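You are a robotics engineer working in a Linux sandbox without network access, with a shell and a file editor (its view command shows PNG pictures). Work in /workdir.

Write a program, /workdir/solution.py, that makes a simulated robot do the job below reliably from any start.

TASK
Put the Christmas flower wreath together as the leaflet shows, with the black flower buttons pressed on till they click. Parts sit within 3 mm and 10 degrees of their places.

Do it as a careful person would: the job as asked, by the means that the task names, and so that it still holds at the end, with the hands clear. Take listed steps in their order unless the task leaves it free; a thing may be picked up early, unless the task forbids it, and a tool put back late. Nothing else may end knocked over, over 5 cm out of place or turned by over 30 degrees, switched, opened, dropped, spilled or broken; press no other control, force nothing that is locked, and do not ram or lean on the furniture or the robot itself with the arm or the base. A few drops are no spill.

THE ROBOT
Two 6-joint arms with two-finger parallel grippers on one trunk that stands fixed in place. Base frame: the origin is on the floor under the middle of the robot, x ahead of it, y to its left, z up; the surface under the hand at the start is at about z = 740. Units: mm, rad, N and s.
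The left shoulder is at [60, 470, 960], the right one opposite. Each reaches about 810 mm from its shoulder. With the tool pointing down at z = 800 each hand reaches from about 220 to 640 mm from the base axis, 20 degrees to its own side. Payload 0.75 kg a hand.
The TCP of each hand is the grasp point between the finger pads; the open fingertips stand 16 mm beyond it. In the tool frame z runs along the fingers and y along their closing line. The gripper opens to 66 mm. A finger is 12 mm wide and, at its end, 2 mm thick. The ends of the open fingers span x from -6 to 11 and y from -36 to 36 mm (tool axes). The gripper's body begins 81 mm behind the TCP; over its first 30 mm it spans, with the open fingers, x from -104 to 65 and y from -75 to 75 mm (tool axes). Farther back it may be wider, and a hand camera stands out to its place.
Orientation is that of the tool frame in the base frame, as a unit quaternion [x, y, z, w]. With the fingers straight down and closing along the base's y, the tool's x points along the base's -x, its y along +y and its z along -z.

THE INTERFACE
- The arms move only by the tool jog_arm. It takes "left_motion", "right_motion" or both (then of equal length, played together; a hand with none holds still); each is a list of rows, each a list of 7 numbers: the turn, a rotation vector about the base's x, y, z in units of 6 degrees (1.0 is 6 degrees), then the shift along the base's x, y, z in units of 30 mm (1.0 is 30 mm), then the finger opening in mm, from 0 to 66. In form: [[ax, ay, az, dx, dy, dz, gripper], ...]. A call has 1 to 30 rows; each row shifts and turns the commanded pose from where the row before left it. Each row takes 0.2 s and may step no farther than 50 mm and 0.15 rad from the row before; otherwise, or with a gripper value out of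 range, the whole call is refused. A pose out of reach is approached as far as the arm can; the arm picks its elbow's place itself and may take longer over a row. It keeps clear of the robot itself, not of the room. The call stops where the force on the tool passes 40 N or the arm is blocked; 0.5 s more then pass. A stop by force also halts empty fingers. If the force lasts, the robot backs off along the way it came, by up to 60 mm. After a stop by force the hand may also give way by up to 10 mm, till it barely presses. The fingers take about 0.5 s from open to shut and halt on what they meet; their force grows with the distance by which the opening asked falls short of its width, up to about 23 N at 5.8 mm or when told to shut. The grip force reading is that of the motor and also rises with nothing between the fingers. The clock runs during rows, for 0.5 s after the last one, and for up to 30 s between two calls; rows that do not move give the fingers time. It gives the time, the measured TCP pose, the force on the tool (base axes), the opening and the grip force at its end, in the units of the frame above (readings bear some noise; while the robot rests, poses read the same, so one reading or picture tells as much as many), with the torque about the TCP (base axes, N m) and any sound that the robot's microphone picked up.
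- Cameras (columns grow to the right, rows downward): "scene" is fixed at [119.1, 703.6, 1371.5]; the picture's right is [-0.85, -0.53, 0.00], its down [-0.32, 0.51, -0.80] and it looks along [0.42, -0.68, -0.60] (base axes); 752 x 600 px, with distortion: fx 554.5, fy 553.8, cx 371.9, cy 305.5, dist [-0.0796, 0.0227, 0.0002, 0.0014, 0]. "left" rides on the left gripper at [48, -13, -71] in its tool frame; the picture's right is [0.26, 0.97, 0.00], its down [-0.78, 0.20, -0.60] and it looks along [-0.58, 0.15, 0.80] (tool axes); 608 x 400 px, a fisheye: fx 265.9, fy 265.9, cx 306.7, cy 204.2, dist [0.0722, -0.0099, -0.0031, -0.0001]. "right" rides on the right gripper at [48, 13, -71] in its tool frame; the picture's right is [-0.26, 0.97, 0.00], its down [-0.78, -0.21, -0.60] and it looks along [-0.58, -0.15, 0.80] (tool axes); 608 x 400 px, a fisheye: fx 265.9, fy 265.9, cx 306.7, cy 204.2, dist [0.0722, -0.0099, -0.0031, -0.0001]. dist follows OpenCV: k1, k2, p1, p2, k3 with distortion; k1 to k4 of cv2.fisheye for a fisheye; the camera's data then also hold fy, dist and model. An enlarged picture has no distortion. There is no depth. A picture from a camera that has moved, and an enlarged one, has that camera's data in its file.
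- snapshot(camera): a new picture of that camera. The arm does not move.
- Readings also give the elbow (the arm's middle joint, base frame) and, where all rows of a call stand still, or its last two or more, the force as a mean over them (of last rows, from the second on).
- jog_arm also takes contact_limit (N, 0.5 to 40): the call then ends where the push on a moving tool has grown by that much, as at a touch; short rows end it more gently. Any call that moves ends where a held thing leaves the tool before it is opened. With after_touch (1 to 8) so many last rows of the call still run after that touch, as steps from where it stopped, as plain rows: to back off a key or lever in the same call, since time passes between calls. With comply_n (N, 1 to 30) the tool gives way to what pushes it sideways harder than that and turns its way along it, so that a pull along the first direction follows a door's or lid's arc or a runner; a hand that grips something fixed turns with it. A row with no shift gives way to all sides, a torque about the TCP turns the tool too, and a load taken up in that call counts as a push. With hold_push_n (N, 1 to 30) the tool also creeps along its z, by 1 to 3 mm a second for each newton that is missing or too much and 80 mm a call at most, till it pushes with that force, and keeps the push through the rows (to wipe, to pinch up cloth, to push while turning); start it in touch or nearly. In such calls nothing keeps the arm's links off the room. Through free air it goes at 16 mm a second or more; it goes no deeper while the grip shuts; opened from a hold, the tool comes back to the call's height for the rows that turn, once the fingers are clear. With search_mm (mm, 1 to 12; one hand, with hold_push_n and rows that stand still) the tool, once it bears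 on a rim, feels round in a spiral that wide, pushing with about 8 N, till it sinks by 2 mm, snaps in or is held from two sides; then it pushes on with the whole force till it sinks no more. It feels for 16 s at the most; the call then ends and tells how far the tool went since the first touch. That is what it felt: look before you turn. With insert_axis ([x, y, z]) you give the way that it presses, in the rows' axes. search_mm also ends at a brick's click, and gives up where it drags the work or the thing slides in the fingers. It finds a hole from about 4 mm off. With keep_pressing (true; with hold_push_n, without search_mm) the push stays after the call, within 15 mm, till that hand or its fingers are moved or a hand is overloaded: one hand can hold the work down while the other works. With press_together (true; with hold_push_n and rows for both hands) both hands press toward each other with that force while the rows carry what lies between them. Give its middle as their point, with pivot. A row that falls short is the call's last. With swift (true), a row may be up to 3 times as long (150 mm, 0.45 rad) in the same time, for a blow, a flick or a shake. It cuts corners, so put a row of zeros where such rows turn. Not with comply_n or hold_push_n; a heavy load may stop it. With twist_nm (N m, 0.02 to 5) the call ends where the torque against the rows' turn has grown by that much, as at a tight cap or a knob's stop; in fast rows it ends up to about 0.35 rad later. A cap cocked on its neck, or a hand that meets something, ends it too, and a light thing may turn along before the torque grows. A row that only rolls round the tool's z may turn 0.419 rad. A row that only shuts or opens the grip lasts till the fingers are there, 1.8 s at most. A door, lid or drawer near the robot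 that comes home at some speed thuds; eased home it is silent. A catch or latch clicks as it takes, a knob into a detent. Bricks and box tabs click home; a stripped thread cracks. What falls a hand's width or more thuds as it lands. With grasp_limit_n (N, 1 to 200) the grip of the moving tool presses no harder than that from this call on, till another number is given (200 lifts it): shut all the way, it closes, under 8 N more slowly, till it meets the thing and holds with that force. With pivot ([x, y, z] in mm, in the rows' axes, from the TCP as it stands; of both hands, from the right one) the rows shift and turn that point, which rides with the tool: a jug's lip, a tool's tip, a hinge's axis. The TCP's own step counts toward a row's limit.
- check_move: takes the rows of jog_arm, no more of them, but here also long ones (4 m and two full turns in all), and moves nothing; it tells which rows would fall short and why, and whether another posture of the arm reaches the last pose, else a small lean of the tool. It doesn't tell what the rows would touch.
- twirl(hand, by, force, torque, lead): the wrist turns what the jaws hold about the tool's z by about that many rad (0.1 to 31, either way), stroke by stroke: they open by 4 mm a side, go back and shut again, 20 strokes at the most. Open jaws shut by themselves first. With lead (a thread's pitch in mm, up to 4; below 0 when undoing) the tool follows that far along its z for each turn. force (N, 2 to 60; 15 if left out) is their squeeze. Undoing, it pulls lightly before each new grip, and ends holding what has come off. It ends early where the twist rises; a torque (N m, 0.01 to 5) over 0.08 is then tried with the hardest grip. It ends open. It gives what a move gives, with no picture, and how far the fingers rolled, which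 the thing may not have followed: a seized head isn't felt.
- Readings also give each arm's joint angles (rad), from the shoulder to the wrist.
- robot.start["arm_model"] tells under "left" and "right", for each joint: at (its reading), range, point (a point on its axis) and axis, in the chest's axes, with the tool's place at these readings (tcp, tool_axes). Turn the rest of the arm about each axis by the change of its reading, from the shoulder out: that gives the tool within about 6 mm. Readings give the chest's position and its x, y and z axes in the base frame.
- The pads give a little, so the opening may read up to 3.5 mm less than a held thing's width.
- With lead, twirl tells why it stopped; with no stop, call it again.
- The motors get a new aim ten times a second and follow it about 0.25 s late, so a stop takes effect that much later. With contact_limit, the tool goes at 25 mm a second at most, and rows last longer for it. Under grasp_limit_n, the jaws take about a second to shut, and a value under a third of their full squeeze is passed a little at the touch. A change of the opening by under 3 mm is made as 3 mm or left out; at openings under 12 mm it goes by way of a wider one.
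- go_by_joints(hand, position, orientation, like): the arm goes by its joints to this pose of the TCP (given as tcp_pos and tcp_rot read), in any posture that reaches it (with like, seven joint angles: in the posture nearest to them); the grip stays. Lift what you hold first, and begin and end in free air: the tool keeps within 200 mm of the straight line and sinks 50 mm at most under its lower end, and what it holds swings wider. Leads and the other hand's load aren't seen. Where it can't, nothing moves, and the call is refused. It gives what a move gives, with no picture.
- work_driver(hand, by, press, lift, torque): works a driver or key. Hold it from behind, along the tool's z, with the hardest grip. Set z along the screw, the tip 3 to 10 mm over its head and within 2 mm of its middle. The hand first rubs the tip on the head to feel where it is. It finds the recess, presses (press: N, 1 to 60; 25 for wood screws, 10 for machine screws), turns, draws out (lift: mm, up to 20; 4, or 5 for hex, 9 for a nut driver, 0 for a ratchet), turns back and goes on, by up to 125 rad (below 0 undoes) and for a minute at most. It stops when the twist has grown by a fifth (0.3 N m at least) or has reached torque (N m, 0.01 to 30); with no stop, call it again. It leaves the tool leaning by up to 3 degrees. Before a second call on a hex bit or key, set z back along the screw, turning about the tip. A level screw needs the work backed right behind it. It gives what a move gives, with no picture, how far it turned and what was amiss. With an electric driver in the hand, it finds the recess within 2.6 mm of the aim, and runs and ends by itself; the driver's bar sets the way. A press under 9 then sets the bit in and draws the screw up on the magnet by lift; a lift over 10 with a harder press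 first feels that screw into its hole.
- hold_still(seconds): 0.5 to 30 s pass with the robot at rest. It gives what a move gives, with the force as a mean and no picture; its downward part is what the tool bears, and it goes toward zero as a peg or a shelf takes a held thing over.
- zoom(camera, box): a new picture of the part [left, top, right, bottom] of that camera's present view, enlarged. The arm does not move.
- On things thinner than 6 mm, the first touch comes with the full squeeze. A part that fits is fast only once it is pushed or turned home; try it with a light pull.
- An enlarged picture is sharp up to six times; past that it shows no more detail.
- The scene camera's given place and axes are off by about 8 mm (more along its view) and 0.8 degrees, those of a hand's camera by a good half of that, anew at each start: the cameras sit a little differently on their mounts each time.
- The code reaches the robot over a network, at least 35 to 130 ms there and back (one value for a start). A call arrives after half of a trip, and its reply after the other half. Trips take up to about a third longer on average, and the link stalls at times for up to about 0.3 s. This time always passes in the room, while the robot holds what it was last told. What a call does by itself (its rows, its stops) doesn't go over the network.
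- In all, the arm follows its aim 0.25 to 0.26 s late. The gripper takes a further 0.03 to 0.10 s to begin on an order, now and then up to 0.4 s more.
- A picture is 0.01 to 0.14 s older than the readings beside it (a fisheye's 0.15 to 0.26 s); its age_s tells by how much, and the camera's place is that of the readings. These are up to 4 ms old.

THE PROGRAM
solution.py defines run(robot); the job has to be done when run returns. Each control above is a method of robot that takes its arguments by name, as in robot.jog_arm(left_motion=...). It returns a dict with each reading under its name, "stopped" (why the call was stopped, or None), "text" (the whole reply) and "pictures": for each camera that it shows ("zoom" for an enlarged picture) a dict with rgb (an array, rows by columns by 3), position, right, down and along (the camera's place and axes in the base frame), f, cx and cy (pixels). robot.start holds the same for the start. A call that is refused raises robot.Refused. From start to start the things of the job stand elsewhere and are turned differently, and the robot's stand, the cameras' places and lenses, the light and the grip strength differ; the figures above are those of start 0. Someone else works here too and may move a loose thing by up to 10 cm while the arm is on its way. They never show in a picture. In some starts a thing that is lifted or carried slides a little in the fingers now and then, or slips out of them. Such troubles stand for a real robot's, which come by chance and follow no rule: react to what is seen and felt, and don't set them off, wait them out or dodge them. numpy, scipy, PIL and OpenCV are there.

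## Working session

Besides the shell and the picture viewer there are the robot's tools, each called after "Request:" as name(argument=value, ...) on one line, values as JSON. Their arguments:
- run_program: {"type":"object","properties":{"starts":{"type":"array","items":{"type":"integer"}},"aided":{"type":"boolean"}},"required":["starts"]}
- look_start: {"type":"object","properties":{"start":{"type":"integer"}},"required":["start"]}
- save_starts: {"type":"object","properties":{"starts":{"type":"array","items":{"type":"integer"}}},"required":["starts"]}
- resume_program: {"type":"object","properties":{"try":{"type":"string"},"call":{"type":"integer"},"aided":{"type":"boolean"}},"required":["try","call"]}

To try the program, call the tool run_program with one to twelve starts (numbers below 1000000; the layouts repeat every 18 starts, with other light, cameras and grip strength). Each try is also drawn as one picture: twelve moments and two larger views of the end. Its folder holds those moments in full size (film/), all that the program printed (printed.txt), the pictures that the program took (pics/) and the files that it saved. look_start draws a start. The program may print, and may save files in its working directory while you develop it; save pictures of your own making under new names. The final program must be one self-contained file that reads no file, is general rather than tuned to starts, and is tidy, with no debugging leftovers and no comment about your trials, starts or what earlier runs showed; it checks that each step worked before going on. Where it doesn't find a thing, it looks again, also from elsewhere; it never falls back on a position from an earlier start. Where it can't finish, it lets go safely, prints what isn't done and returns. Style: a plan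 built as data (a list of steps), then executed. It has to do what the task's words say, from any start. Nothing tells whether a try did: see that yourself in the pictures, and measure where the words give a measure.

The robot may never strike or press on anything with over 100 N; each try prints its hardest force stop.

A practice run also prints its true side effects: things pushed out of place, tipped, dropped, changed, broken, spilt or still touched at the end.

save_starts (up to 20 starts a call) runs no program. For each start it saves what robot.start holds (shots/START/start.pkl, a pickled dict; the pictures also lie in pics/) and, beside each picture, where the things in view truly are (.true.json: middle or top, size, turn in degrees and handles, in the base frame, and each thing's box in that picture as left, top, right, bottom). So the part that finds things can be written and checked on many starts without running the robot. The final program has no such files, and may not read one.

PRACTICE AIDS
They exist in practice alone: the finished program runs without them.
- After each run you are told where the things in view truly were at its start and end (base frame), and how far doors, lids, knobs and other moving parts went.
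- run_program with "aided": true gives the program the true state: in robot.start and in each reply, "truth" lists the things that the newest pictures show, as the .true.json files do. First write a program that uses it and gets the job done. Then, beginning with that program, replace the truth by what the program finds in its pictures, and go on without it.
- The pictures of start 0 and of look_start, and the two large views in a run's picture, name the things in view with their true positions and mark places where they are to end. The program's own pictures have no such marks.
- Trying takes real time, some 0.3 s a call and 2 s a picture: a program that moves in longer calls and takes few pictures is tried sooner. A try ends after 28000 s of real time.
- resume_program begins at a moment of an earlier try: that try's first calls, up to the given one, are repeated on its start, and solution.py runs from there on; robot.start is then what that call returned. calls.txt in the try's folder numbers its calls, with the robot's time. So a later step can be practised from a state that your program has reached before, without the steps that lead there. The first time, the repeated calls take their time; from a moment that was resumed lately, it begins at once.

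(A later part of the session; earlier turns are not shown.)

```bash
cd /workdir && cat src/40_find*
```

```text
# ---------------------------------------------------------------- finding things

def outline_cue(view, model, points, yaws, blur):
    """For each point of a level grid: how well a flat model fits there, and at which yaw."""
    image, seen = view.from_above(points)
    step = points[0, 1, 0] - points[0, 0, 0]
    image = cv2.GaussianBlur(image, (0, 0), 0.8)
    slope = (cv2.Sobel(image, -1, 1, 0) + 1j * cv2.Sobel(image, -1, 0, 1)) / 8
    field = (slope ** 2).sum(2) / ((abs(slope) ** 2).sum(2) + 5 ** 2) * ndimage.binary_erosion(seen, iterations=2)
    field = [cv2.GaussianBlur(np.float32(part), (0, 0), blur) for part in (field.real, field.imag)]
    rows = model(UP * 350)
    rows = rows[rows[:, 12] > 0]
    half = int(norm(rows[:, :2], axis=1).max() / step) + 2
    scores = []
    for yaw in yaws:
        place = (rows[:, 0] + 1j * rows[:, 1]) * np.exp(1j * yaw) / step + half * (1 + 1j)
        template = np.zeros((2 * half + 1,) * 2, complex)
        np.add.at(template, (np.round(place.imag).astype(int), np.round(place.real).astype(int)),
                  ((rows[:, 6] + 1j * rows[:, 7]) * np.exp(1j * yaw)) ** 2 / len(rows))
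        scores.append(sum(cv2.filter2D(f, -1, np.float32(t), borderType=cv2.BORDER_CONSTANT)
                          for f, t in zip(field, (template.real, template.imag))))
    return np.max(scores, 0), np.asarray(yaws)[np.argmax(scores, 0)]


def flat_cue(kind, view, points):
    yaws = np.arange(0, 2 * pi / kind.symmetry - 0.01, radians(7.5))
    return outline_cue(view, kind.edges, points + UP * (kind.height - 2), yaws, 0.8)


def dark_cue(kind, view, points):
    """Dark spots of a button's size on a light ground."""
    image, seen = view.from_above(points + UP * 7)
    light, step = image.max(2) * seen + 200.0 * ~seen, points[0, 1, 0] - points[0, 0, 0]
    spot = cv2.GaussianBlur(light, (0, 0), 3.5 / step)
    size = int(15 / step) * 2 + 1
    ground = cv2.morphologyEx(spot, cv2.MORPH_CLOSE, cv2.getStructuringElement(cv2.MORPH_ELLIPSE, (size, size)))
    return (1 - spot / (ground + 10)) * 0.6 - 0.1, np.zeros_like(light)


def redness(colour):
    return (colour[..., 0] - colour[..., 1]) / (colour[..., 0] + colour[..., 1] + 10)


def red_cue(kind, view, points):
    """Places where an upright post would be red from foot to top."""
    layers = [view.from_above(points + UP * z) for z in np.linspace(12, CANDLE_TOP, 6)]
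    red = np.mean([np.clip(redness(image) * 10 - 1.7, 0, 1) * seen for image, seen in layers], 0)
    score = cv2.GaussianBlur(red, (0, 0), 6 / (points[0, 1, 0] - points[0, 0, 0]))
    return score - 0.2, np.zeros_like(score)


def peaks(score, spacing, least, count):
    top = np.argwhere((score == ndimage.maximum_filter(score, int(spacing))) & (score > least))
    return sorted(map(tuple, top), key=lambda at: -score[at])[:count]


def petal_colour(view, T):
    spots = repeated(5, [(21.5, 2, 0, 0), (19, 5, 0, 0), (18.5, 3, 0, 0)])
    red, green, blue = view.colour(apply(T, np.c_[spots[:, :2], np.full(len(spots), 8)]))
    if green > red and blue > red:
        return "teal"
    warmth = (green - blue) / (red - blue + 1e-6)
    note('colour',red,green,blue,warmth)  #DEV
    return "pink" if warmth < 0.1 else "orange" if warmth < 0.54 else "yellow"


@dataclass(frozen=True, eq=False)
class Kind:
    name: str
    edges: Callable
    cue: Callable
    least: float            # quality of fit that tells it from other things
    symmetry: int           # 0: round
    discs: tuple            # its shape from above: x and radius of each disc
    height: float
    rests: tuple            # heights of its underside where it may lie, the usual one first
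    grips: tuple            # upright poses of the hand on it
    width: float            # between the fingers
    slants: tuple = (0,)    # degrees by which the hand may lean back to reach it
    bore: float = 0         # radius of a hole that the camera can look through
    hover: float = 40       # how far above it the fingertips wait for a close look

    @property
    def radius(self):
        return max(x + r for x, r in self.discs)

    def posts(self, T):
        levels = [self.height] if T[2, 2] > 0.95 else np.linspace(0, self.height, 8)
        return [(*p[:2], r + 0.5, p[2] + r * norm(T[:2, 2]))
                for x, r in self.discs for p in apply(T, [(x, 0, z) for z in levels])]

    def middle(self, T):
        return apply(T, UP * self.height / 2)

    def bodies(self):
        if self.bore:
            hoop = lathe([(self.bore, 0), (self.bore, self.height), (self.radius, 2), (self.radius, 7)])
            return [np.roll(hoop.reshape(4, -1, 3), k, 1)[:, :4].reshape(-1, 3) for k in range(0, 48, 3)]
        return [lathe([(r, 0), (r, self.height)]) + (x, 0, 0) for x, r in self.discs]

    def turns(self):
        count = self.symmetry or 24
        return [pose(yaw=2 * pi * k / count) for k in range(count)]


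LEAF = Kind("leaf pair", leaf_edges, flat_cue, 0.38, 2, ((-24, 14.5), (0, 11), (24, 14.5)), 8, (756, 742),
            (pose(z=2),), 21)
FLOWER = Kind("flower", flower_edges, flat_cue, 0.38, 5, ((0, 25),), 8, (756, 742),
              (pose(1.85, 0, 2, pi / 2), pose(1.85, 0, 2, -pi / 2)), 46.3, (0, 10))
BUTTON = Kind("button", button_edges, dark_cue, 0.5, 0, ((0, 8.5),), 15, (746,),
              (pose(z=4.2),), 16)
COLLAR = Kind("collar", collar_edges, flat_cue, 0.35, 6, ((0, 29.5),), 10, (756, 742),
              (pose(z=2),), 49, bore=15)
CANDLE = Kind("candle", candle_edges, red_cue, 0.36, 0, ((0, 10.5),), 93, (748,),
              (pose(z=48),), 21, (22, 32), hover=22)


@dataclass(eq=False)
class Part:
    kind: Kind
    T: np.ndarray
    colour: str = None
    side: str = None        # the arm whose camera gave its pose


def is_black(view, T):
    """Tells a button from a cup's hollow, a shadow or a print: it is grey, on a lighter ground."""
    body = view.colour(apply(T, lathe([(5, 7)])))
    ground = view.colour(apply(T, lathe([(15, 7)])))
    return np.ptp(body) < 10 + 0.15 * body.max() and body.max() < 0.5 * ground.max()


def find_parts(view, kind, centre, half, z, count):
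    """The parts of a kind that a view shows around a place."""
    step = max(0.8, 1.1 * norm(np.r_[centre[:2], z] - view.T[:3, 3]) / 266)
    points = grid(centre, half + kind.radius, z, step)
    score, yaws = kind.cue(kind, view, points)
    model, slack = (button_outline, 1.3) if kind is BUTTON else (kind.edges, 0.5)
    parts = []
    for at in peaks(score, 20 / step, 0.13, count):
        found = fit(model, pose(*points[at], yaws[at]), [view], (3 * step, 2 * step, step, step, slack),
                    (8, 8, 8, 0.02, 0.02, 0.2 if kind.symmetry else 1e-3))
        if found.quality > kind.least and found.support > 25 and (kind is not BUTTON or is_black(view, found.T)):
            parts.append(Part(kind, found.T, petal_colour(view, found.T) if kind is FLOWER else None))
            note('found',kind.name,parts[-1].colour,ps(found.T),found.quality)  #DEV
    return parts


def refit(kind, guess, views, doubt, lifted=False, tilt=0.03):
    """Fits a part near a guess whose place is known to about doubt mm."""
    model = whole_candle_edges if lifted and kind is CANDLE else kind.edges
    slacks = tuple(s for s in (4, 2.5, 1.5) if s < doubt) + FINE + (SHARP if views[0].fisheye is None else ())
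    return fit(model, guess, views, slacks, (doubt,) * 3 + (tilt, tilt, 0.12 if kind.symmetry else 1e-3))


def button_pose(view, middle):
    """Fits a button in an enlarged view, whether it stands, lies or stands on its head."""
    ways = [(0, 0), (0, pi)] + [(yaw, pi / 2) for yaw in np.arange(12) * pi / 6]
    fits = [fit(button_edges, pose(*middle, *way) @ pose(z=-7.5), [view], (2.5, 1.5, 1, 0.6, 0.4) + SHARP,
                (3, 3, 5, 0.01, 0.01, 0.3 if way[1] == pi / 2 else 1e-3)) for way in ways]
    note('ways',np.array([f.quality for f in fits]))  #DEV
    return max(fits, key=lambda f: f.quality)


class Wreath:
    """The ring's pose, with x towards the bow, and the steps whose parts sit on it."""

    def __init__(self):
        self.T, self.done = None, []

    def posts(self, T=np.eye(4)):
        posts = [(*apply(T, np.r_[xy, 0])[:2], radius, T[2, 3] + top)
                 for places, radius, top in ((CUPS, 14, CUP_HEIGHT), (PEGS, 4, PEG_HEIGHT)) for xy in places]
        return posts + [post for step in self.done for post in step.kind.posts(T @ step.seat)]

    def bodies(self):
        bow = np.array([(x, y, z) for x in (118, 147) for y in (-31, 31) for z in (-14, 0)])
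        return [lathe([(RING_OUTER + 1, -14), (RING_OUTER + 1, 0)]), bow] + [
            lathe([(r, 0), (r, top)]) + (x, y, 0) for x, y, r, top in self.posts()]

    def marks(self, eye):
        """The edges that tell how the ring is turned."""
        rows = [behind(np.vstack([cup_edges(eye)] + [peg_edges(peg, eye) for peg in PEGS]), eye, self.posts()[8:])]
        candles = [post for post in self.posts() if post[3] > 50]
        for seat in (step.seat[:3, 3] for step in self.done if step.kind is BUTTON):
            rows.append(behind(button_outline(eye - seat)[::2] + np.r_[seat, np.zeros(10)], eye, candles))
        return np.vstack(rows)

    def edges(self, eye):
        return np.r_[behind(band_edges(eye), eye, self.posts()), self.marks(eye)]

    def agreement(self, view, T, slack):
        m = match(view, self.marks, T, slack)
        return (m[:, 7] * m[:, 8] * np.exp(-m[:, 3] ** 2)).sum(), m[:, 8].sum()

    def turned_to_fit(self, view, T, degrees):
        turn = max(radians(degrees), key=lambda a: self.agreement(view, T @ pose(yaw=a), 1.2)[0])
        return fit(self.edges, T @ pose(yaw=turn), [view], FINE, (3, 3, 3, 0.02, 0.02, 0.03))

    def is_sound(self, view, found, excused=0):
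        agreed, expected = self.agreement(view, found.T, 0.5)
        note('ring',ps(found.T),'q',found.quality,round(found.support),'marks',round(agreed),round(expected),found.doubt*np.array([1,1,1,97,97,97]))  #DEV
        return found.quality > 0.45 and found.support > 50 and agreed > 0.25 * expected - excused

    def track(self, view, doubt):
        """Fits the ring near its last pose, known to about doubt mm; None where it is not there."""
        if doubt < 2:
            found = fit(self.edges, self.T, [view], FINE, (doubt, doubt, doubt, 0.01, 0.01, doubt / 100))
            return found if self.is_sound(view, found, 8) else self.track(view, 6)
        band = fit(band_edges, self.T, [view], (8, 5, 3, 2, 1.2, 0.8), (doubt,) * 3 + (0.03, 0.03, 1e-3))
        found = self.turned_to_fit(view, band.T, np.arange(-12, 12.1, 0.75))
        return found if self.is_sound(view, found, -3) else None

    def search(self, view, centre, half):
        """Seeks the ring around a place; its turn is found only to within quarter turns."""
        points = grid(centre, half + RING_OUTER, RING_TOP, 3.0)
        score, _ = outline_cue(view, band_edges, points, [0.0], 1.5)
        bands = [fit(band_edges, pose(*points[at]), [view], (10, 7, 5, 3, 2, 1.2, 0.8),
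                     (20, 20, 15, 0.08, 0.08, 1e-3)) for at in peaks(score, 12, 0.02, 3)]
        if not bands:
            return None
        near = 0 if self.T is None else np.degrees(heading(self.T))
        found = self.turned_to_fit(view, max(bands, key=lambda f: f.support).T, near + np.arange(-45, 45))
        return found if self.is_sound(view, found) else None


def bow_turn(view, T):
    """The turn that takes the x axis of a ring's pose to its bow; None where that is not seen."""
    spots = np.array([(r, y, -4.0) for r in (130, 135, 140) for y in (-22, -15, 15, 22)])
    red = np.nan_to_num([redness(view.colour(apply(T @ pose(yaw=k * pi / 2), spots))) for k in range(4)])
    return pose(yaw=red.argmax() * pi / 2) if (red > 0.22).sum() == 1 else None


class Leaflet:
    """The leaflet on its stand: in the way of the hands, and full of pictures of the parts."""

    HALF, HEIGHT, LEAN = 222, 311, radians(30)
    RINGS = [(160, 199), (53, 193), (-53, 193), (-160, 193), (160, 58), (53, 53), (-53, 70), (-160, 71)]

    def __init__(self, views):
        ellipse = unit(np.arange(8) * pi / 4) * (38, 29)
        pattern = np.r_[ellipse, 0.35 * ellipse[::2], 1.75 * ellipse[1::2]]
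        spots = (np.array(self.RINGS)[:, None] + pattern).reshape(-1, 2)
        self.spots = apply(pose(z=TABLE, pitch=self.LEAN), np.c_[np.zeros(len(spots)), spots])
        self.paper = np.tile(np.repeat([-1.0, 1.0], 8), len(self.RINGS))
        best = np.array([720, 0, 0.0])
        for steps, counts in (((12, 12, 0.08), (17, 27, 3)), ((3, 3, 0.02), (4, 4, 4))):
            ticks = np.meshgrid(*[np.arange(-n, n + 1) * step for step, n in zip(steps, counts)])
            guesses = best + np.stack(ticks, -1).reshape(-1, 3)
            scores = self.likeness(views, guesses)
            best, self.score = guesses[scores.argmax()], scores.max()
        self.T = pose(best[0], best[1], TABLE, best[2])
        note('leaflet',best,self.score)  #DEV

    def likeness(self, views, guesses):
        """For rows of x, y and yaw: how much lighter the paper shows than the printed rings."""
        xy = (self.spots[:, :2] @ (1, 1j)) * np.exp(1j * guesses[:, 2:]) + (guesses[:, :2] @ (1, 1j))[:, None]
        points = np.dstack([xy.real, xy.imag, np.broadcast_to(self.spots[:, 2], xy.shape)])
        total, count = 0, 0
        for view in views:
            image, seen = view.from_above(points)
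            light = np.log(image[..., 2] + 25).reshape(len(guesses), -1, 16)
            seen = seen.reshape(light.shape)
            mean = (light * seen).sum(2, keepdims=True) / (seen.sum(2, keepdims=True) + 1e-9)
            total += (np.tanh(8 * (light - mean)) * seen).reshape(len(guesses), -1) @ self.paper
            count += seen.sum((1, 2))
        return total / (count + 60)

    def bodies(self):
        top = self.HEIGHT * unit(pi / 2 - self.LEAN)
        return [np.array([(k * top[0], y, k * top[1]) for k in np.linspace(0, 1, 8)
                          for y in np.linspace(-self.HALF - 8, self.HALF + 8, 8)])]

    def posts(self):
        return [(*apply(self.T, (x + 18, y, 0))[:2], 20, TABLE + (x + 10) / np.tan(self.LEAN))
                for x in range(0, 160, 20) for y in np.linspace(14 - self.HALF, self.HALF - 14, 18)]


def clutter(view, points):
    """Which points of a grid on the table a view shows, and at which of them it shows an edge."""
    image, seen = view.from_above(points)
    image = np.log(cv2.GaussianBlur(image, (0, 0), 0.7) + 25)
    edge = norm(np.hypot(cv2.Sobel(image, -1, 1, 0), cv2.Sobel(image, -1, 0, 1)), axis=2) / 8
    ray = points - view.T[:3, 3]
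    seen = ndimage.binary_erosion(seen, iterations=2) & (norm(ray[..., :2], axis=2) < -1.4 * ray[..., 2])
    return seen, seen & (edge > 0.055)
```

```bash
cd /workdir && cat src/50_arm* src/60_slide*
```

```text
# ---------------------------------------------------------------- the arms

TIPS = frame(np.diag([-1.0, 1.0, -1.0]), (4.5, 0, 16))      # the hand's frame in the tool's
WRIST = np.array([4.5, 0, 216.0])                           # the wrist's middle in the hand's frame
FINE_REACH, FULL_REACH, ARM_LENGTH = 576.0, 588.0, 606.0    # from the shoulder to the wrist
FARTHEST = 720.0                                            # from the shoulder to a part, with a leaning hand
ROLL_LIMIT = radians(155)
OPEN, SHUT = 66.0, 0.0
RUN_UP = np.array([0, 0, 28, 0.03, 0.010, 0])               # outward, sideways, up, and the turns about these
MOST_MISS = np.array([6, 6, 6, 0.04, 0.04, 0.04])


class Level:
    """Learns, over the postures of an arm, how far the hand's read tilt and height are off."""

    def __init__(self):
        self.postures, self.errors, self.noise = np.zeros((0, 12)), np.zeros((0, 3)), np.zeros(0)
        self.weights = self.errors

    @staticmethod
    def posture(T):
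        return np.r_[T[:3, 3] / 250, T[:3, :2].ravel() / 3, T[:3, 2] / 0.7]

    def likeness(self, postures):
        distance = ((postures[:, None] - self.postures) ** 2).sum(2)
        return 0.06 ** 2 + 0.015 ** 2 * np.exp(-distance / 2) + 0.004 ** 2 * np.exp(-distance * 8)

    def learn(self, T, error, noise):
        self.postures = np.r_[self.postures[-199:], [self.posture(T)]]
        self.errors, self.noise = np.r_[self.errors[-199:], [error]], np.r_[self.noise[-199:], noise]
        self.weights = np.linalg.solve(self.likeness(self.postures) + np.diag(self.noise ** 2), self.errors)

    def error(self, T):
        return self.likeness(self.posture(T)[None])[0] @ self.weights


class Arm:
    """One arm with its camera. Poses are those of the hand's frame, with the level set right."""

    JOINTS = [0, 1, 3, 4, 5, 6]

    def __init__(self, robot, side):
        self.robot, self.side = robot, side
        start = robot.start
        model = start["arm_model"][side]
        chest = frame(np.transpose(start["chest axes"]), start["chest position"])
        axes = np.array(model["axis"])[self.JOINTS] @ chest[:3, :3].T
        self.axes = axes / norm(axes, axis=1)[:, None]
        self.pivots = apply(chest, np.array(model["point"])[self.JOINTS])
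        self.zero = np.array(model["at"])[self.JOINTS]
        tool = frame(Rotation.from_matrix(np.transpose(model["tool_axes"])).as_matrix(), model["tcp"])
        self.home = chest @ tool @ TIPS
        self.shoulder = np.r_[self.pivots[0, :2], self.pivots[1, 2]]
        self.level, self.twist, self.sounds = Level(), 0.0, []
        self.take(start)
        self.aim = self.reading
        self.sides, self.miss = np.zeros(6), np.zeros(6)
        self.opening = OPEN
        self.lens = self.mount = None

    def take(self, reply):
        self.reply = reply
        turn = Rotation.from_quat(reply[self.side + "_tcp_rot"]).as_matrix()
        self.reading = frame(turn, reply[self.side + "_tcp_pos"]) @ TIPS
        self.joints = self.solve(self.reading, np.array(reply[self.side + "_joint angles"])[self.JOINTS])
        self.gap = reply[self.side + "_finger_gap"]
        self.sounds += re.findall("snap|click|pop", str(reply.get("heard")))
        if reply.get("heard"): note('HEARD',reply["heard"])  #DEV

    # Kinematics

    def forward(self, joints):
        """The hand's pose and its change with each joint."""
        T, axes, pivots = np.eye(4), [], []
        for axis, pivot, angle in zip(self.axes, self.pivots, joints - self.zero):
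            axes.append(T[:3, :3] @ axis)
            pivots.append(apply(T, pivot))
            R = rot(axis * angle)
            T = T @ frame(R, pivot - R @ pivot)
        T = T @ self.home
        return T, np.c_[np.cross(axes, T[:3, 3] - pivots), axes].T

    def solve(self, goal, joints):
        for _ in range(30):
            T, J = self.forward(joints)
            step = np.linalg.lstsq(J, offset(goal, T), rcond=1e-7)[0]
            joints = joints + step / max(1, abs(step).max() / 0.3)
            if abs(step).max() < 1e-4:
                break
        return joints

    def bearing(self, place):
        return np.arctan2(place[..., 1] - self.shoulder[1], place[..., 0] - self.shoulder[0])

    def roll(self, T):
        return wrap(heading(T) - self.bearing(T[:3, 3]))

    def stretch(self, T):
        return norm(apply(self.as_read(T), WRIST) - self.shoulder)

    def bend(self, T):
        """How far the hand is bent down from the line of the forearm."""
        wrist = apply(T, WRIST) - self.shoulder
        radius = norm(wrist[:2])
        forearm = np.arctan2(wrist[2], radius) - np.arccos(min(norm(wrist) / ARM_LENGTH, 1))
        return forearm - np.arctan2(-T[2, 2], -T[:2, 2] @ wrist[:2] / radius)

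    def reaches(self, T, limit=FULL_REACH):
        return (230 < self.stretch(T) < limit and 0.25 < self.bend(T) < 2.1
                and abs(self.roll(T)) < ROLL_LIMIT - 1.5 * norm(lean(T)))

    def correction(self, reading):
        tilt_x, tilt_y, height = self.level.error(reading)
        tilt = rot(UP * self.bearing(reading[:3, 3])) @ (tilt_x, tilt_y, 0)
        return np.r_[UP * height, rotvec(rot(UP * self.twist) @ rot(tilt))]

    def as_read(self, T):
        return moved(T, -self.correction(moved(T, -self.correction(T))))

    @property
    def pose(self):
        return moved(self.reading, self.correction(self.reading))

    # Moving

    def sweep(self, start, goal, pace):
        """Poses from start to goal, in steps of pace mm, swinging about the shoulder."""
        def polar(T):
            return np.r_[norm(T[:2, 3] - self.shoulder[:2]), self.bearing(T[:3, 3]), T[2, 3],
                         self.roll(T), lean(T)]
        a, b = polar(start), polar(goal)
        turn = norm(np.r_[b[1] - a[1] + b[3] - a[3], b[4:] - a[4:]])
        count = int(max(norm(goal[:3, 3] - start[:3, 3]) / pace, turn / min(0.12, pace / 100))) + 1
        return [frame(rot(p[4:]) @ rot(UP * (p[1] + p[3])), np.r_[self.shoulder[:2] + p[0] * unit(p[1]), p[2]])
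                for p in np.linspace(a, b, count + 1)[1:]]

    def lead(self, joints):
        """How far each joint's aim has to lie beyond the joint, against its sag and friction."""
        sag = np.array([-1, max(-15.5 - 24 * joints[1], -29), -6, 0, 0, 0])
        friction = np.array([2.8, 14.7 + 9.5 * joints[1], 6.5, 2.7, 3.3, 3])
        return (sag + self.sides * friction) / 1000

    def jog(self, aims, rest=0, **options):
        """Sends aims, then rest still rows. Tells whether they all ran."""
        rows = []
        for aim in aims:
            step = offset(aim @ inv(TIPS), self.aim @ inv(TIPS))
            parts = int(max(norm(step[:3]) / 48, norm(step[3:]) / 0.145)) + 1
            rows += [np.r_[step[3:] / radians(6), step[:3] / 30] / parts] * parts
            self.aim = aim
        rows = [[*map(float, row), float(self.opening)] for row in rows + [np.zeros(6)] * rest]
        for first in range(0, len(rows), 30):
            self.take(self.robot.jog_arm(**{self.side + "_motion": rows[first:first + 30]}, **options))
            if self.reply["stopped"] or any("out of reach" in key for key in self.reply):
                self.lose_aim()
                return False
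        return True

    def lose_aim(self):
        self.sides = np.zeros(6)
        self.aim = self.forward(self.joints + self.lead(self.joints))[0]

    def renew_aim(self):
        """In free air: sends the aim as an absolute pose, since rows and stops let it drift."""
        tool = self.aim @ inv(TIPS)
        try:
            self.take(self.robot.go_by_joints(
                hand=self.side, position=tool[:3, 3].tolist(), like=list(self.reply[self.side + "_joint angles"]),
                orientation=Rotation.from_matrix(tool[:3, :3]).as_quat().tolist()))
        except self.robot.Refused:
            return
        if self.reply["stopped"]:
            self.lose_aim()

    def trace(self, readings):
        """Drives the hand through read poses, one a row, leading each joint the way it turns."""
        aims, last = [], self.joints
        for T in readings:
            joints = self.solve(T, last)
            self.sides = np.where(abs(joints - last) > 3e-4, np.sign(joints - last), self.sides)
            aims.append(self.forward(joints + self.lead(joints))[0])
            last = joints
        return self.jog(aims, rest=1)

    def move(self, *goals, pace=25):
        stops = [self.reading, *map(self.as_read, goals)]
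        return self.trace([T for a, b in zip(stops, stops[1:]) for T in self.sweep(a, b, pace)])

    def land(self, goal, tolerance, point=(0, 0, 0)):
        """Comes straight down on a pose until a point of the hand is within the tolerance.

        The joints stick and jump on small corrections, so each try is a new, eased descent in
        which the hand also rights itself and all joints keep sliding.
        """
        at = pose(*point)
        wanted = self.as_read(goal) @ at
        radial = np.kron(np.eye(2), rot(UP * self.bearing(wanted[:3, 3])))
        for attempt in range(5):
            aim = moved(wanted, -radial @ self.miss)
            descent = [moved(aim, radial @ RUN_UP * k) @ inv(at) for k in (1, 1, 0.72, 0.46, 0.25, 0.1, 0.02, 0)]
            free = self.trace(self.sweep(self.reading, descent[0], 20) + descent[1:])
            error = offset(self.reading @ at, wanted)
            note('land',(radial.T@error)*[1,1,1,1e3,1e3,1e3],self.miss*[1,1,1,1e3,1e3,1e3])  #DEV
            if not free or (attempt and error[2] > 5.5):
                raise Trouble("the hand was stopped on its way down")
            self.miss += 0.4 * radial.T @ np.clip(error, -MOST_MISS, MOST_MISS)
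            self.miss = np.clip(self.miss, -MOST_MISS, MOST_MISS)
            if norm(error[:2]) < tolerance and abs(error[2]) < 0.5 + tolerance and norm(error[3:]) < 0.025:
                return

    def sink(self, depth, first, step):
        """Goes on straight down, in steps, until it has gone that deep or the hand stays behind."""
        aim, top = self.aim, self.reading[2, 3]
        for sunk in np.linspace(min(first, depth), depth, max(int((depth - first) / step) + 2, 1)):
            free = self.jog([raised(aim, -z) for z in np.linspace(aim[2, 3] - self.aim[2, 3], sunk, 4)[1:]], rest=1)
            note('sink',sunk,self.reading[2,3]-top+sunk)  #DEV
            if not free or self.reading[2, 3] > top - sunk + 4:
                return

    def push(self, depth):
        """Lowers the aim, which presses on what the hand bears on. Gives the force read upward."""
        self.jog([raised(self.aim, -depth)], rest=1)
        return self.reply[self.side + "_wrist_force"][2]

    def grip(self, opening):
        self.opening = opening
        self.jog([], rest=3)

    # Looking

    def look(self, at=None, radius=None):
        """A new picture: the whole view, or that around a point enlarged."""
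        if at is None:
            picture = self.robot.snapshot(camera=self.side)["pictures"][self.side]
        else:
            self.lens.T = self.pose @ self.mount
            half = np.clip(self.lens.f * radius / norm(at - self.lens.T[:3, 3]), 35, 170)
            size = np.array(self.lens.mask.shape[::-1])
            middle = np.clip(self.lens.project(np.asarray(at)), half, size - half)
            box = np.r_[middle - half, middle + half].tolist()
            picture = self.robot.zoom(camera=self.side, box=box)["pictures"]["zoom"]
        return View(picture, self.pose @ self.mount).without(finger_bodies(self.gap), self.pose)

    def calibrate(self):
        """Finds where the camera sits on the hand, from the open fingers in its picture."""
        self.grip(OPEN)
        picture = self.robot.snapshot(camera=self.side)["pictures"][self.side]
        axes = Rotation.from_matrix(np.c_[picture["right"], picture["down"], picture["along"]])
        self.lens = View(picture, inv(self.reading) @ frame(axes.as_matrix(), picture["position"]))
        fits = [fit(lambda eye: finger_edges(self.gap, eye), pose(x, y), [self.lens], (4, 3, 2) + FINE,
                    (8, 8, 8, 0.008, 0.008, 0.008)) for x in (-6, 0, 6) for y in (-4, 4)]
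        best = max(fits, key=lambda f: f.quality)
        self.mount = inv(best.T) @ self.lens.T
        return best.quality

    def learn_level(self, found, height, views=()):
        """Learns from a thing that lies level at a known height; gives its pose anew."""
        before, tilt = self.pose, -lean(found.T)
        level = moved(before, np.r_[0, 0, 0, tilt]) @ inv(before) @ found.T
        error = self.level.error(self.reading) + np.r_[
            (rot(-UP * (self.bearing(before[:3, 3]) + self.twist)) @ tilt)[:2], height - level[2, 3]]
        self.level.learn(self.reading, error, 0.002 + max(found.doubt[3:5]))
        change = self.pose @ inv(before)
        for view in views:
            view.T = change @ view.T
        return change @ found.T

    def learn_twist(self, sightings):
        """Learns how far the read heading is off, from (hand, ring) places of a ring at rest."""
        hands, rings = (np.array(sightings) @ (1, 1j)).T
        arms, scatter = rings - hands - np.mean(rings - hands), rings - rings.mean()
        twist = -(scatter * arms.conj()).imag.sum() / ((abs(arms) ** 2).sum() + 50 ** 2)
        note('twist',np.degrees(self.twist),np.degrees(twist),abs(scatter + 1j * twist * arms))  #DEV
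        if abs(scatter + 1j * twist * arms).max() < 8:
            self.twist += twist

    def vantage(self, place, distance):
        """A hand pose from which the camera looks at a place as steeply as the arm allows."""
        yaw = self.bearing(place)
        for slant in radians(np.arange(0, 60, 5)):
            T = pose(yaw=yaw, pitch=radians(17) - slant)
            eye = place + distance * np.r_[-np.sin(slant) * unit(yaw), np.cos(slant)]
            T[:3, 3] = eye - T[:3, :3] @ (-43.5, 0, 87)
            if self.stretch(T) < FINE_REACH:
                return T
        return self.vantage(place - np.r_[40 * unit(yaw), 0], distance)


def hand_points(opening):
    """Points on the fingers, the camera and the underside of the gripper's body."""
    fingers = [finger_point(opening, side, far, outer, height) for side in (1, -1) for far in (0, 1)
               for outer in (0, 1) for height in (0, 6, 14, 25, 40, 55, 70)]
    knuckles = [(-23, side * (opening / 2 + y), 58) for side in (1, -1) for y in (7, 17, 28)]
    camera = [(x, y, 74) for x in (-66, -50, -34) for y in range(-32, 33, 16)]
    body = [(x, y, 95) for x in range(-60, 109, 21) for y in range(-75, 76, 25)]
    return np.vstack([fingers, knuckles, camera, body])


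def clearance(points, posts):
    """The least distance from points to upright cylinders (x, y, radius, top)."""
    posts = np.reshape(posts, (-1, 4))
    beside = norm(points[:, None, :2] - posts[:, :2], axis=2) - posts[:, 2]
    return np.maximum(beside, points[:, 2:] - posts[:, 3]).min(initial=100)


# ---------------------------------------------------------------- planning slides of the ring

BAND_GRIPS = [pose(yaw=radians(at + peg)) @ pose(RING_MIDDLE, 0, -9, side * pi / 2)
              for peg in range(0, 360, 90) for at in (25, 65) for side in (1, -1)]
BOW_CORNERS = np.array([(146, -29), (146, 0), (146, 29), (130, -29), (130, 29)]) @ (1, 1j)


def flat(T):
    return complex(T[0, 3], T[1, 3])


class Floor:
    """A map of the bare table around a place. Places on it are complex numbers."""

    STEP, HALF = 2.0, 360

    def __init__(self, centre):
        self.points = grid(centre, self.HALF, TABLE + 2, self.STEP)
        self.places = self.points[..., :2] @ (1, 1j)
        self.seen, self.edges = np.zeros(self.places.shape, bool), np.zeros(self.places.shape, bool)
        self.distance = None

    def add(self, view):
        seen, edges = clutter(view, self.points)
        self.seen |= seen
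        self.edges |= edges

    def close(self, trusted=False):
        """Ends the survey: what was not seen counts as taken, unless it is trusted or a thin gap."""
        labels, _ = ndimage.label(self.edges, np.ones((3, 3)))
        solid = self.edges & (np.bincount(labels.ravel()) > 10)[labels]
        unseen = ndimage.binary_opening(~(self.seen | trusted), iterations=4, border_value=1)
        self.distance = ndimage.distance_transform_edt(np.pad(~(solid | unseen), 1))[1:-1, 1:-1] * self.STEP

    def room(self, places):
        index = (places - self.places[0, 0]) / self.STEP
        return self.distance[tuple(np.clip(np.round(part).astype(int), 0, len(self.places) - 1)
                                   for part in (index.imag, index.real))]

    def room_for_ring(self, centres, yaws):
        bow = centres[..., None] + np.exp(1j * yaws)[..., None] * BOW_CORNERS
        return np.minimum(self.room(centres) - RING_OUTER, self.room(bow).min(-1))


def plan_slide(floor, wreath, arms, seats, reach):
    """The best next straight slide of the ring to bring seats within reach of the first arm.

    Gives the arm, its grip on the band and the ring's new pose as seen from the old one,
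    or None where no slide helps.
    """
    centre, yaw = flat(wreath.T), heading(wreath.T)
    ticks, turns = np.arange(-27, 28) * 8.0, np.arange(-12, 12) * pi / 12
    x, y, turn = np.meshgrid(ticks, ticks, turns, indexing="ij")
    shift, here = x + 1j * y, (27, 27, 12)
    room = floor.room_for_ring(centre + shift, yaw + turn)
    margin = min(7, room[here] - 1)
    free, toll = room >= margin, 0.5 + 0.06 * np.maximum(16 - room, 0)

    places = (centre + shift)[..., None] + np.exp(1j * (yaw + turn))[..., None] * [flat(s) for s in seats]
    beyond = abs(places - complex(*arms[0].shoulder[:2])) - reach
    count = (beyond < 0).sum(-1)
    worth = 16 * count + np.clip(-beyond, 0, 25).sum(-1) / 10 + 0.15 * np.minimum(room, 25)
    cost = np.where(free & (count > 0), -worth, np.inf)
    for _ in range(70):
        nearby = np.min([np.roll(cost, way, axis) for axis in range(3) for way in (1, -1)], 0)
        cost = np.where(free, np.minimum(cost, nearby + toll), np.inf)

    enough = -worth[here] - 8 if count[here] else cost[here]
    better = (cost < min(enough, cost[here])) & (abs(turn) < radians(125))
    effort = cost + 0.02 * abs(shift) + 0.8 * abs(turn) - 2 * (cost == -worth)
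    shift, turn, effort = shift[better], turn[better], effort[better]
    along = np.linspace(0, 1, 13)
    centres, yaws = centre + shift[:, None] * along, yaw + turn[:, None] * along
    room = floor.room_for_ring(centres, yaws)
    effort = np.where(room.min(1) >= margin - 1, effort + 0.2 * np.maximum(16 - room[:, -1], 0), np.inf)

    best, least = None, np.inf
    for arm, grip in ((arm, grip) for arm in arms for grip in BAND_GRIPS):
        if not len(effort) or clearance(apply(grip, hand_points(OPEN)), wreath.posts()) < 1:
            continue
        outward = np.exp(1j * yaws) * flat(grip)
        hand = centres + outward - complex(*arm.shoulder[:2])
        roll = wrap(yaws + heading(grip) - np.angle(hand))
        finger = floor.room(centres + outward * (1 + 37 / RING_MIDDLE))[:, [0, -1]]
        possible = ((abs(hand) < FULL_REACH - 12) & (abs(roll) < ROLL_LIMIT - 0.1)).all(1) & (finger > 4).all(1)
        total = np.where(possible, effort + 4 * (arm is not arms[0]) + abs(hand).max(1) / 60, np.inf)
        k = total.argmin()
        if total[k] < least:
            local = shift[k] * np.exp(-1j * yaw)
            best, least = (arm, grip, (local.real, local.imag, turn[k])), total[k]
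    note('plan',cost[here],count[here],margin,len(effort),least,best and best[0].side,np.array(best[2] if best else 0))  #DEV
    return best
```

```bash
cd /workdir && sed -n 1,340p src/70_job*
```

```text
# ---------------------------------------------------------------- the job

@dataclass(frozen=True, eq=False)
class Step:
    kind: Kind
    seat: np.ndarray        # the part's pose on the ring
    entry: float            # height of the peg or cup that it goes over
    colour: str = None


def on_pegs(kind, height, turn=0.0, colours=(None,) * 4):
    return [Step(kind, pose(yaw=k * pi / 2) @ pose(RING_MIDDLE, 0, height, turn), PEG_HEIGHT, colour)
            for k, colour in enumerate(colours)]


def on_cups(kind, height):
    return [Step(kind, pose(yaw=(k + 0.5) * pi / 2) @ pose(RING_MIDDLE, 0, height), CUP_HEIGHT) for k in range(4)]


# The leaflet's stages in their order; pegs count anticlockwise from the bow.
PLAN = [
    on_pegs(LEAF, 0, radians(50)),
    on_pegs(FLOWER, 8, colours=("pink", "orange", "teal", "yellow")),
    on_pegs(BUTTON, 16),
    on_cups(COLLAR, 0),
    on_cups(CANDLE, 0),
]
SIDE = {LEAF: "left", FLOWER: "left", BUTTON: "left", COLLAR: "right", CANDLE: "right"}
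LOOKOUTS = {
    "left": [(430, 380), (570, 300), (540, 120), (340, 200), (520, 560), (330, 540), (680, 200), (680, 450), (400, 0)],
    "right": [(400, -270), (520, -230), (470, -480), (340, -120), (560, -50), (320, -420), (660, -300), (400, 0)],
}
RING_LOOKOUTS = [(460, 20), (350, 100), (540, 100), (520, -100), (350, -80)]
PITCH_RANGE = radians([-42, 33])    # of a hand close above the table
PATIENCE = 10                       # rounds of work that may pass without a part going on


class Bench:
    """Both arms, the wreath and the loose parts as last seen."""

    def __init__(self, robot):
        self.robot = robot
        self.arms = {side: Arm(robot, side) for side in ("left", "right")}
        self.arm = None
        self.wreath, self.parts = Wreath(), []
        self.held = None        # the part in the hand, with its pose in the hand's frame
        self.leaflets = {}      # as each arm sees it
        self.rubble = []        # low things around the part that is being picked
        self.setbacks = []      # hand poses at which a pick went wrong
        self.stray = None       # where a part has last been dropped or set down

    # Getting about

    def obstacles(self, but=None):
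        posts = [post for part in self.parts if part is not but for post in part.kind.posts(part.T)]
        if self.arm in self.leaflets:
            posts += self.leaflets[self.arm].posts()
        return posts + ([] if self.wreath.T is None else self.wreath.posts(self.wreath.T))

    def travel(self, goal):
        """Goes to a pose by way of the lowest height that clears everything."""
        arm, start = self.arm, self.arm.pose
        points = hand_points(arm.opening)
        if self.held:
            points = np.vstack([points] + [apply(self.held.T, body[::5]) for body in self.held.kind.bodies()])
        posts = [post for post in self.obstacles() if post[3] > TABLE + 60]
        hang = -min(apply(T, points)[:, 2].min() - T[2, 3] for T in (start, goal))
        for height in TABLE + hang + np.array([55, 80, 100, 125, 160]):
            a, b = (raised(T, max(height - T[2, 3], 0)) for T in (start, goal))
            if min(clearance(apply(T, points), posts) for T in arm.sweep(a, b, 20)) > 18:
                break
        if not arm.move(a, b, goal):
            raise Trouble("the arm was stopped on its way")
        arm.renew_aim()

    def park(self):
        self.travel(pose(300, self.arm.shoulder[1], 985))

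    def use(self, arm):
        if arm is not self.arm:
            self.park()
            self.arm = arm
            self.find_ring()

    def view_of(self, place, distance=340):
        self.travel(self.arm.vantage(np.r_[place[:2], TABLE], distance))
        return self.past_held(self.arm.look())

    def past_held(self, view):
        return view.without(self.held.kind.bodies(), self.arm.pose @ self.held.T) if self.held else view

    def prepare(self):
        for arm in self.arms.values():
            self.arm = arm
            for y in (arm.shoulder[1], 0.6 * arm.shoulder[1], 0.3 * arm.shoulder[1]):
                self.travel(pose(330, y, 985))
                if arm.calibrate() > 0.7:
                    break
            else:
                raise Trouble(f"the {arm.side} camera does not show the fingers")
            self.park()
        self.find_ring()
        for side in ("right", "left"):
            self.use(self.arms[side])
            self.leaflets[self.arm] = Leaflet([self.view_of(self.wreath.T[:2, 3] + (90, y)) for y in (-60, 60)])
            self.restock()

    # The ring

    def note_ring(self, found, view):
        self.wreath.T = self.arm.learn_level(found, RING_TOP, [view])

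    def find_ring(self):
        """Finds the ring from high up; the first time, also its bow."""
        known = self.wreath.T is not None
        places = [self.wreath.T[:2, 3], *RING_LOOKOUTS] if known else RING_LOOKOUTS
        for place in places:
            view = self.view_of(place)
            found = self.wreath.search(view, place, 200)
            if not found:
                continue
            turn = bow_turn(view, found.T)
            if known or turn is not None:
                found.T = found.T @ (np.eye(4) if turn is None else turn)
                self.note_ring(found, view)
                return view
        raise Trouble("the ring is not to be seen")

    def see_ring(self, view, doubt):
        """Follows the ring in a close view; tells how far it lay from where it was expected."""
        before = self.wreath.T
        found = self.wreath.track(view, doubt)
        if not found:
            return np.inf
        self.note_ring(found, view)
        return apart(before, self.wreath.T)

    def survey_floor(self):
        """Maps the bare table around the ring from several sides."""
        views, sightings = [], []
        centre = self.wreath.T[:2, 3]
        for distance, angle in ((130, 2 * pi / 3), (200, 0.3), (130, -2 * pi / 3), (60, pi)):
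            view = self.view_of(centre - distance * unit(self.arm.bearing(centre) + angle), 360)
            found = self.wreath.search(view, centre, 120)
            if found:
                self.note_ring(found, view)
                views.append((view, self.wreath.T))
                sightings.append((self.arm.pose[:2, 3], self.wreath.T[:2, 3]))
        if len(views) < 2:
            raise Trouble("the table around the ring is not to be seen")
        before = self.arm.pose
        self.arm.learn_twist(sightings)
        ring = self.wreath.T = self.arm.pose @ inv(before) @ self.wreath.T
        level = pose(*ring[:2, 3], RING_TOP, heading(ring))
        floor = Floor(ring[:2, 3])
        for view, seen_at in views:
            view.T = level @ inv(seen_at) @ view.T
            floor.add(view.without(self.wreath.bodies(), level))
        bow = apply(level, (130, 0, 0))[:2] @ (1, 1j)
        floor.close((abs(floor.places - flat(ring)) < RING_OUTER + 22) | (abs(floor.places - bow) < 50))
        dev_floor(floor,level)  #DEV
        return floor

    def slide_ring(self, grip, slide):
        """Takes the band between the fingers and slides the ring over the table."""
        arm, wreath = self.arm, self.wreath
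        arm.opening = OPEN
        self.travel(raised(wreath.T @ grip, 55))
        if self.see_ring(arm.look(), 8) > 20 or not arm.reaches(wreath.T @ grip):
            raise Trouble("the ring has been moved")
        arm.land(wreath.T @ grip, 2)
        arm.grip(SHUT)
        note('band gap',arm.gap)  #DEV
        if abs(arm.gap - (RING_OUTER - RING_INNER - 1.5)) > 3.5:
            raise Trouble("the fingers missed the ring")
        start, (x, y, turn) = upright(wreath.T), slide
        pieces = int(max(np.hypot(x, y) / 70, abs(turn) / radians(25))) + 1
        lag = np.zeros(6)
        for piece in range(pieces + 1):
            hold = inv(upright(wreath.T)) @ arm.pose
            marks = [start @ pose(k * x, k * y, 0.5, k * turn)
                     for k in np.minimum((piece + np.array([0.33, 0.67, 1])) / pieces, 1)]
            path = [moved(mark @ hold, lag) for mark in marks]
            if not all(map(arm.reaches, path)) or abs(wrap(heading(hold) - heading(grip))) > radians(18):
                break
            arm.move(*path, pace=12)
            wreath.T = arm.pose @ inv(hold)
            note('slid',ps(wreath.T),ps(marks[-1])[[0,1,5]],arm.gap)  #DEV
            found = wreath.track(arm.look(), 8)
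            if not found:
                break
            wreath.T = found.T
            lag[:2] = np.clip(lag[:2] + 0.7 * offset(marks[-1], wreath.T)[:2], -6, 6)
            if piece == pieces - 1 and apart(marks[-1], wreath.T) < 3:
                break
        self.let_go(OPEN, 55)
        if self.see_ring(arm.look(), 8) == np.inf:
            self.find_ring()

    def in_reach(self, steps, arm, spare=0):
        """The steps whose seats the arm reaches, the nearest first."""
        def distance(step):
            return norm((self.wreath.T @ step.seat)[:2, 3] - arm.shoulder[:2])
        return sorted((s for s in steps if distance(s) < seat_reach(s.kind) + spare), key=distance)

    def bring_ring(self, steps, arm):
        """Slides and turns the ring until the arm reaches as many of the seats as it can."""
        floor = self.survey_floor()
        arms = [arm] + [other for other in self.arms.values() if other is not arm]
        for _ in range(6):
            plan = plan_slide(floor, self.wreath, arms, [s.seat for s in steps], seat_reach(steps[0].kind))
            if plan is None:
                break
            mover, grip, slide = plan
            self.use(mover)
            self.slide_ring(grip, slide)
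            self.use(arm)

    # Loose parts

    def take_stock(self, place, kinds, distance=340):
        arm, leaflet = self.arm, self.leaflets[self.arm]
        view = self.view_of(place, distance).without(leaflet.bodies(), leaflet.T)
        for kind in kinds:
            for part in find_parts(view, kind, place, 260, kind.rests[0], 30 if kind is BUTTON else 8):
                if norm(part.T[:2, 3] - arm.shoulder[:2]) < FARTHEST and not self.is_on_wreath(part, view):
                    part.side = arm.side
                    self.parts = [p for p in self.parts if p.kind is not kind or apart(p.T, part.T) > 22] + [part]

    def restock(self):
        """Looks anew at the parts on this arm's side."""
        side = self.arm.side
        kinds = {step.kind for stage in PLAN for step in stage if step not in self.wreath.done}
        self.parts = [part for part in self.parts if part.side != side]
        for place in LOOKOUTS[side][:2]:
            self.take_stock(place, [kind for kind in SIDE if kind in kinds and SIDE[kind] == side])

    def is_on_wreath(self, part, view):
        """Whether what was seen is a mounted part, or a cup that looks like a button."""
        kind, eye = part.kind, view.T[:3, 3]
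        steps = self.wreath.done + on_cups(CANDLE, 0) if kind is BUTTON else [
            step for step in self.wreath.done if step.kind is kind]
        sight = (kind.middle(part.T) - eye) / norm(kind.middle(part.T) - eye)
        return any(norm(np.cross(kind.middle(self.wreath.T @ step.seat) - eye, sight)) < 20 for step in steps)

    def loose(self, steps):
        return [p for p in self.parts if any(p.kind is s.kind and p.colour == s.colour for s in steps)]

    def source(self, steps):
        """The loose part to take next for one of the steps; the arms look about where none is known."""
        kind = steps[0].kind
        for side in sorted(LOOKOUTS, key=lambda side: side != SIDE[kind]):
            for place in LOOKOUTS[side]:
                if not self.loose(steps):
                    self.use(self.arms[side])
                    self.take_stock(place, [kind])
        if not self.loose(steps):
            raise Trouble(f"no loose {kind.name} is to be seen")

        def rank(part):
            near = self.arms[part.side].shoulder[:2] if self.stray is None else self.stray
            return sum(apart(part.T, T) < 35 for T in self.setbacks), norm(part.T[:2, 3] - near)
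        return min(self.loose(steps), key=rank)

    def best_pose(self, poses, opening, but=None):
        """Of several hand poses, one that is in reach, clear of things and easy on the wrist."""
        arm, points, now = self.arm, hand_points(opening), self.arm.pose
        posts = np.array(self.obstacles(but) + (self.rubble if but else []))

        def cost(T):
            room = clearance(apply(T, points), posts[norm(posts[:, :2] - T[:2, 3], axis=1) < 220])
            effort = abs(arm.roll(T)) + 6 * norm(lean(T)) + 2 * norm(offset(T, now)[3:]) * (apart(T, now) < 60)
            strain = max(0, arm.stretch(T) - 545) / 12 + 8 * max(0, 0.6 - arm.bend(T))
            tried = sum(apart(T, other) < 35 and norm(offset(T, other)[3:]) < 0.3 for other in self.setbacks)
            return 2 * max(0, 6 - room) + 100 * (room < -1) + effort + strain + 4 * tried * bool(but)
        costs = [(cost(T), k) for k, T in enumerate(poses) if arm.reaches(T, FULL_REACH - 4)]
        note('pose cost',min(costs,default=(999.,))[0],len(costs))  #DEV
        return poses[min(costs)[1]] if costs and min(costs)[0] < 100 else None

    def choose_grip(self, part):
        """A hand pose on a part, and by how much to pitch it if it has to be set down anew first."""
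        for grips, pitch in grip_choices(part):
            hand = self.best_pose(grips, opening_for(part.kind), part)
            if hand is not None:
                return hand, pitch
        raise Trouble(f"the {part.kind.name} is out of reach")

    def close_view(self, kind, T):
        return self.arm.look(kind.middle(T), 20) if kind is BUTTON else self.arm.look()

    def see_part(self, part, half):
        """Finds a part anew near its last place, and what lies around it."""
        arm, kind, view = self.arm, part.kind, self.arm.look()
        place = kind.middle(part.T)
        for z in (place[2] - kind.height / 2, *kind.rests):
            near = [p for p in find_parts(view, kind, place, half, z, 3)
                    if p.colour == part.colour and not self.is_on_wreath(p, view)]
            if near:
                break
        else:
            raise Trouble(f"the {kind.name} is not where it was")
        T = min(near, key=lambda p: norm(p.T[:2, 3] - place[:2])).T
        found = button_pose(self.close_view(kind, T), kind.middle(T)) if kind is BUTTON else refit(kind, T, [view], 6)
        note('see',ps(found.T),found.quality,found.doubt)  #DEV
        if found.quality < kind.least:
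            raise Trouble(f"what looked like a {kind.name} is none")
        if kind.symmetry and abs(found.T[2, 3] - kind.rests[0]) < 7 and norm(lean(found.T)) < 0.06:
            found.T = arm.learn_level(found, kind.rests[0], [view])
        part.T = settled(found.T)
        if kind is BUTTON:
            points = grid(kind.middle(part.T), 36, kind.middle(part.T)[2] - 4, 0.8)
            edges = clutter(view.without([BUTTON_BODY * 1.15], part.T), points)[1]
            self.rubble = [(x, y, 0, z + 5) for x, y, z in points[edges][::5]]

    def see_held(self, view, lifted=True):
        """Measures how the held part sits in the hand, where it may have slid or turned."""
        arm, held, kind = self.arm, self.held, self.held.kind
        if kind is BUTTON:
            view = self.close_view(BUTTON, arm.pose @ held.T)
        found = refit(kind, arm.pose @ held.T, [view], 2, lifted)
        if found.quality < 0.6:
            slides = [pose(x, 0, z, pitch=pitch) for x, z in ((0, 0), (0, -6), (5, -3), (-5, -3))
                      for pitch in (0, -0.25, 0.25)]
            slid = max((refit(kind, arm.pose @ slide @ held.T, [view], 5, lifted, 0.1) for slide in slides),
                       key=lambda f: f.quality)
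            note('slid?',found.quality,slid.quality)  #DEV
            found = slid if slid.quality > found.quality + 0.08 else found
        note('held',ps(inv(arm.pose)@found.T),found.quality,'gap',arm.gap)  #DEV
        if found.quality < kind.least or arm.gap < 5:
            raise Trouble(f"the {kind.name} is not in the hand")
        held.T = inv(arm.pose) @ found.T

    def pick(self, part):
        """Picks a part up. Gives None if it is held ready to mount, else the pitch to set it down with."""
        arm, kind = self.arm, part.kind
        arm.opening, self.rubble = OPEN, []
        hand, pitch = self.choose_grip(part)

        def hover():
```

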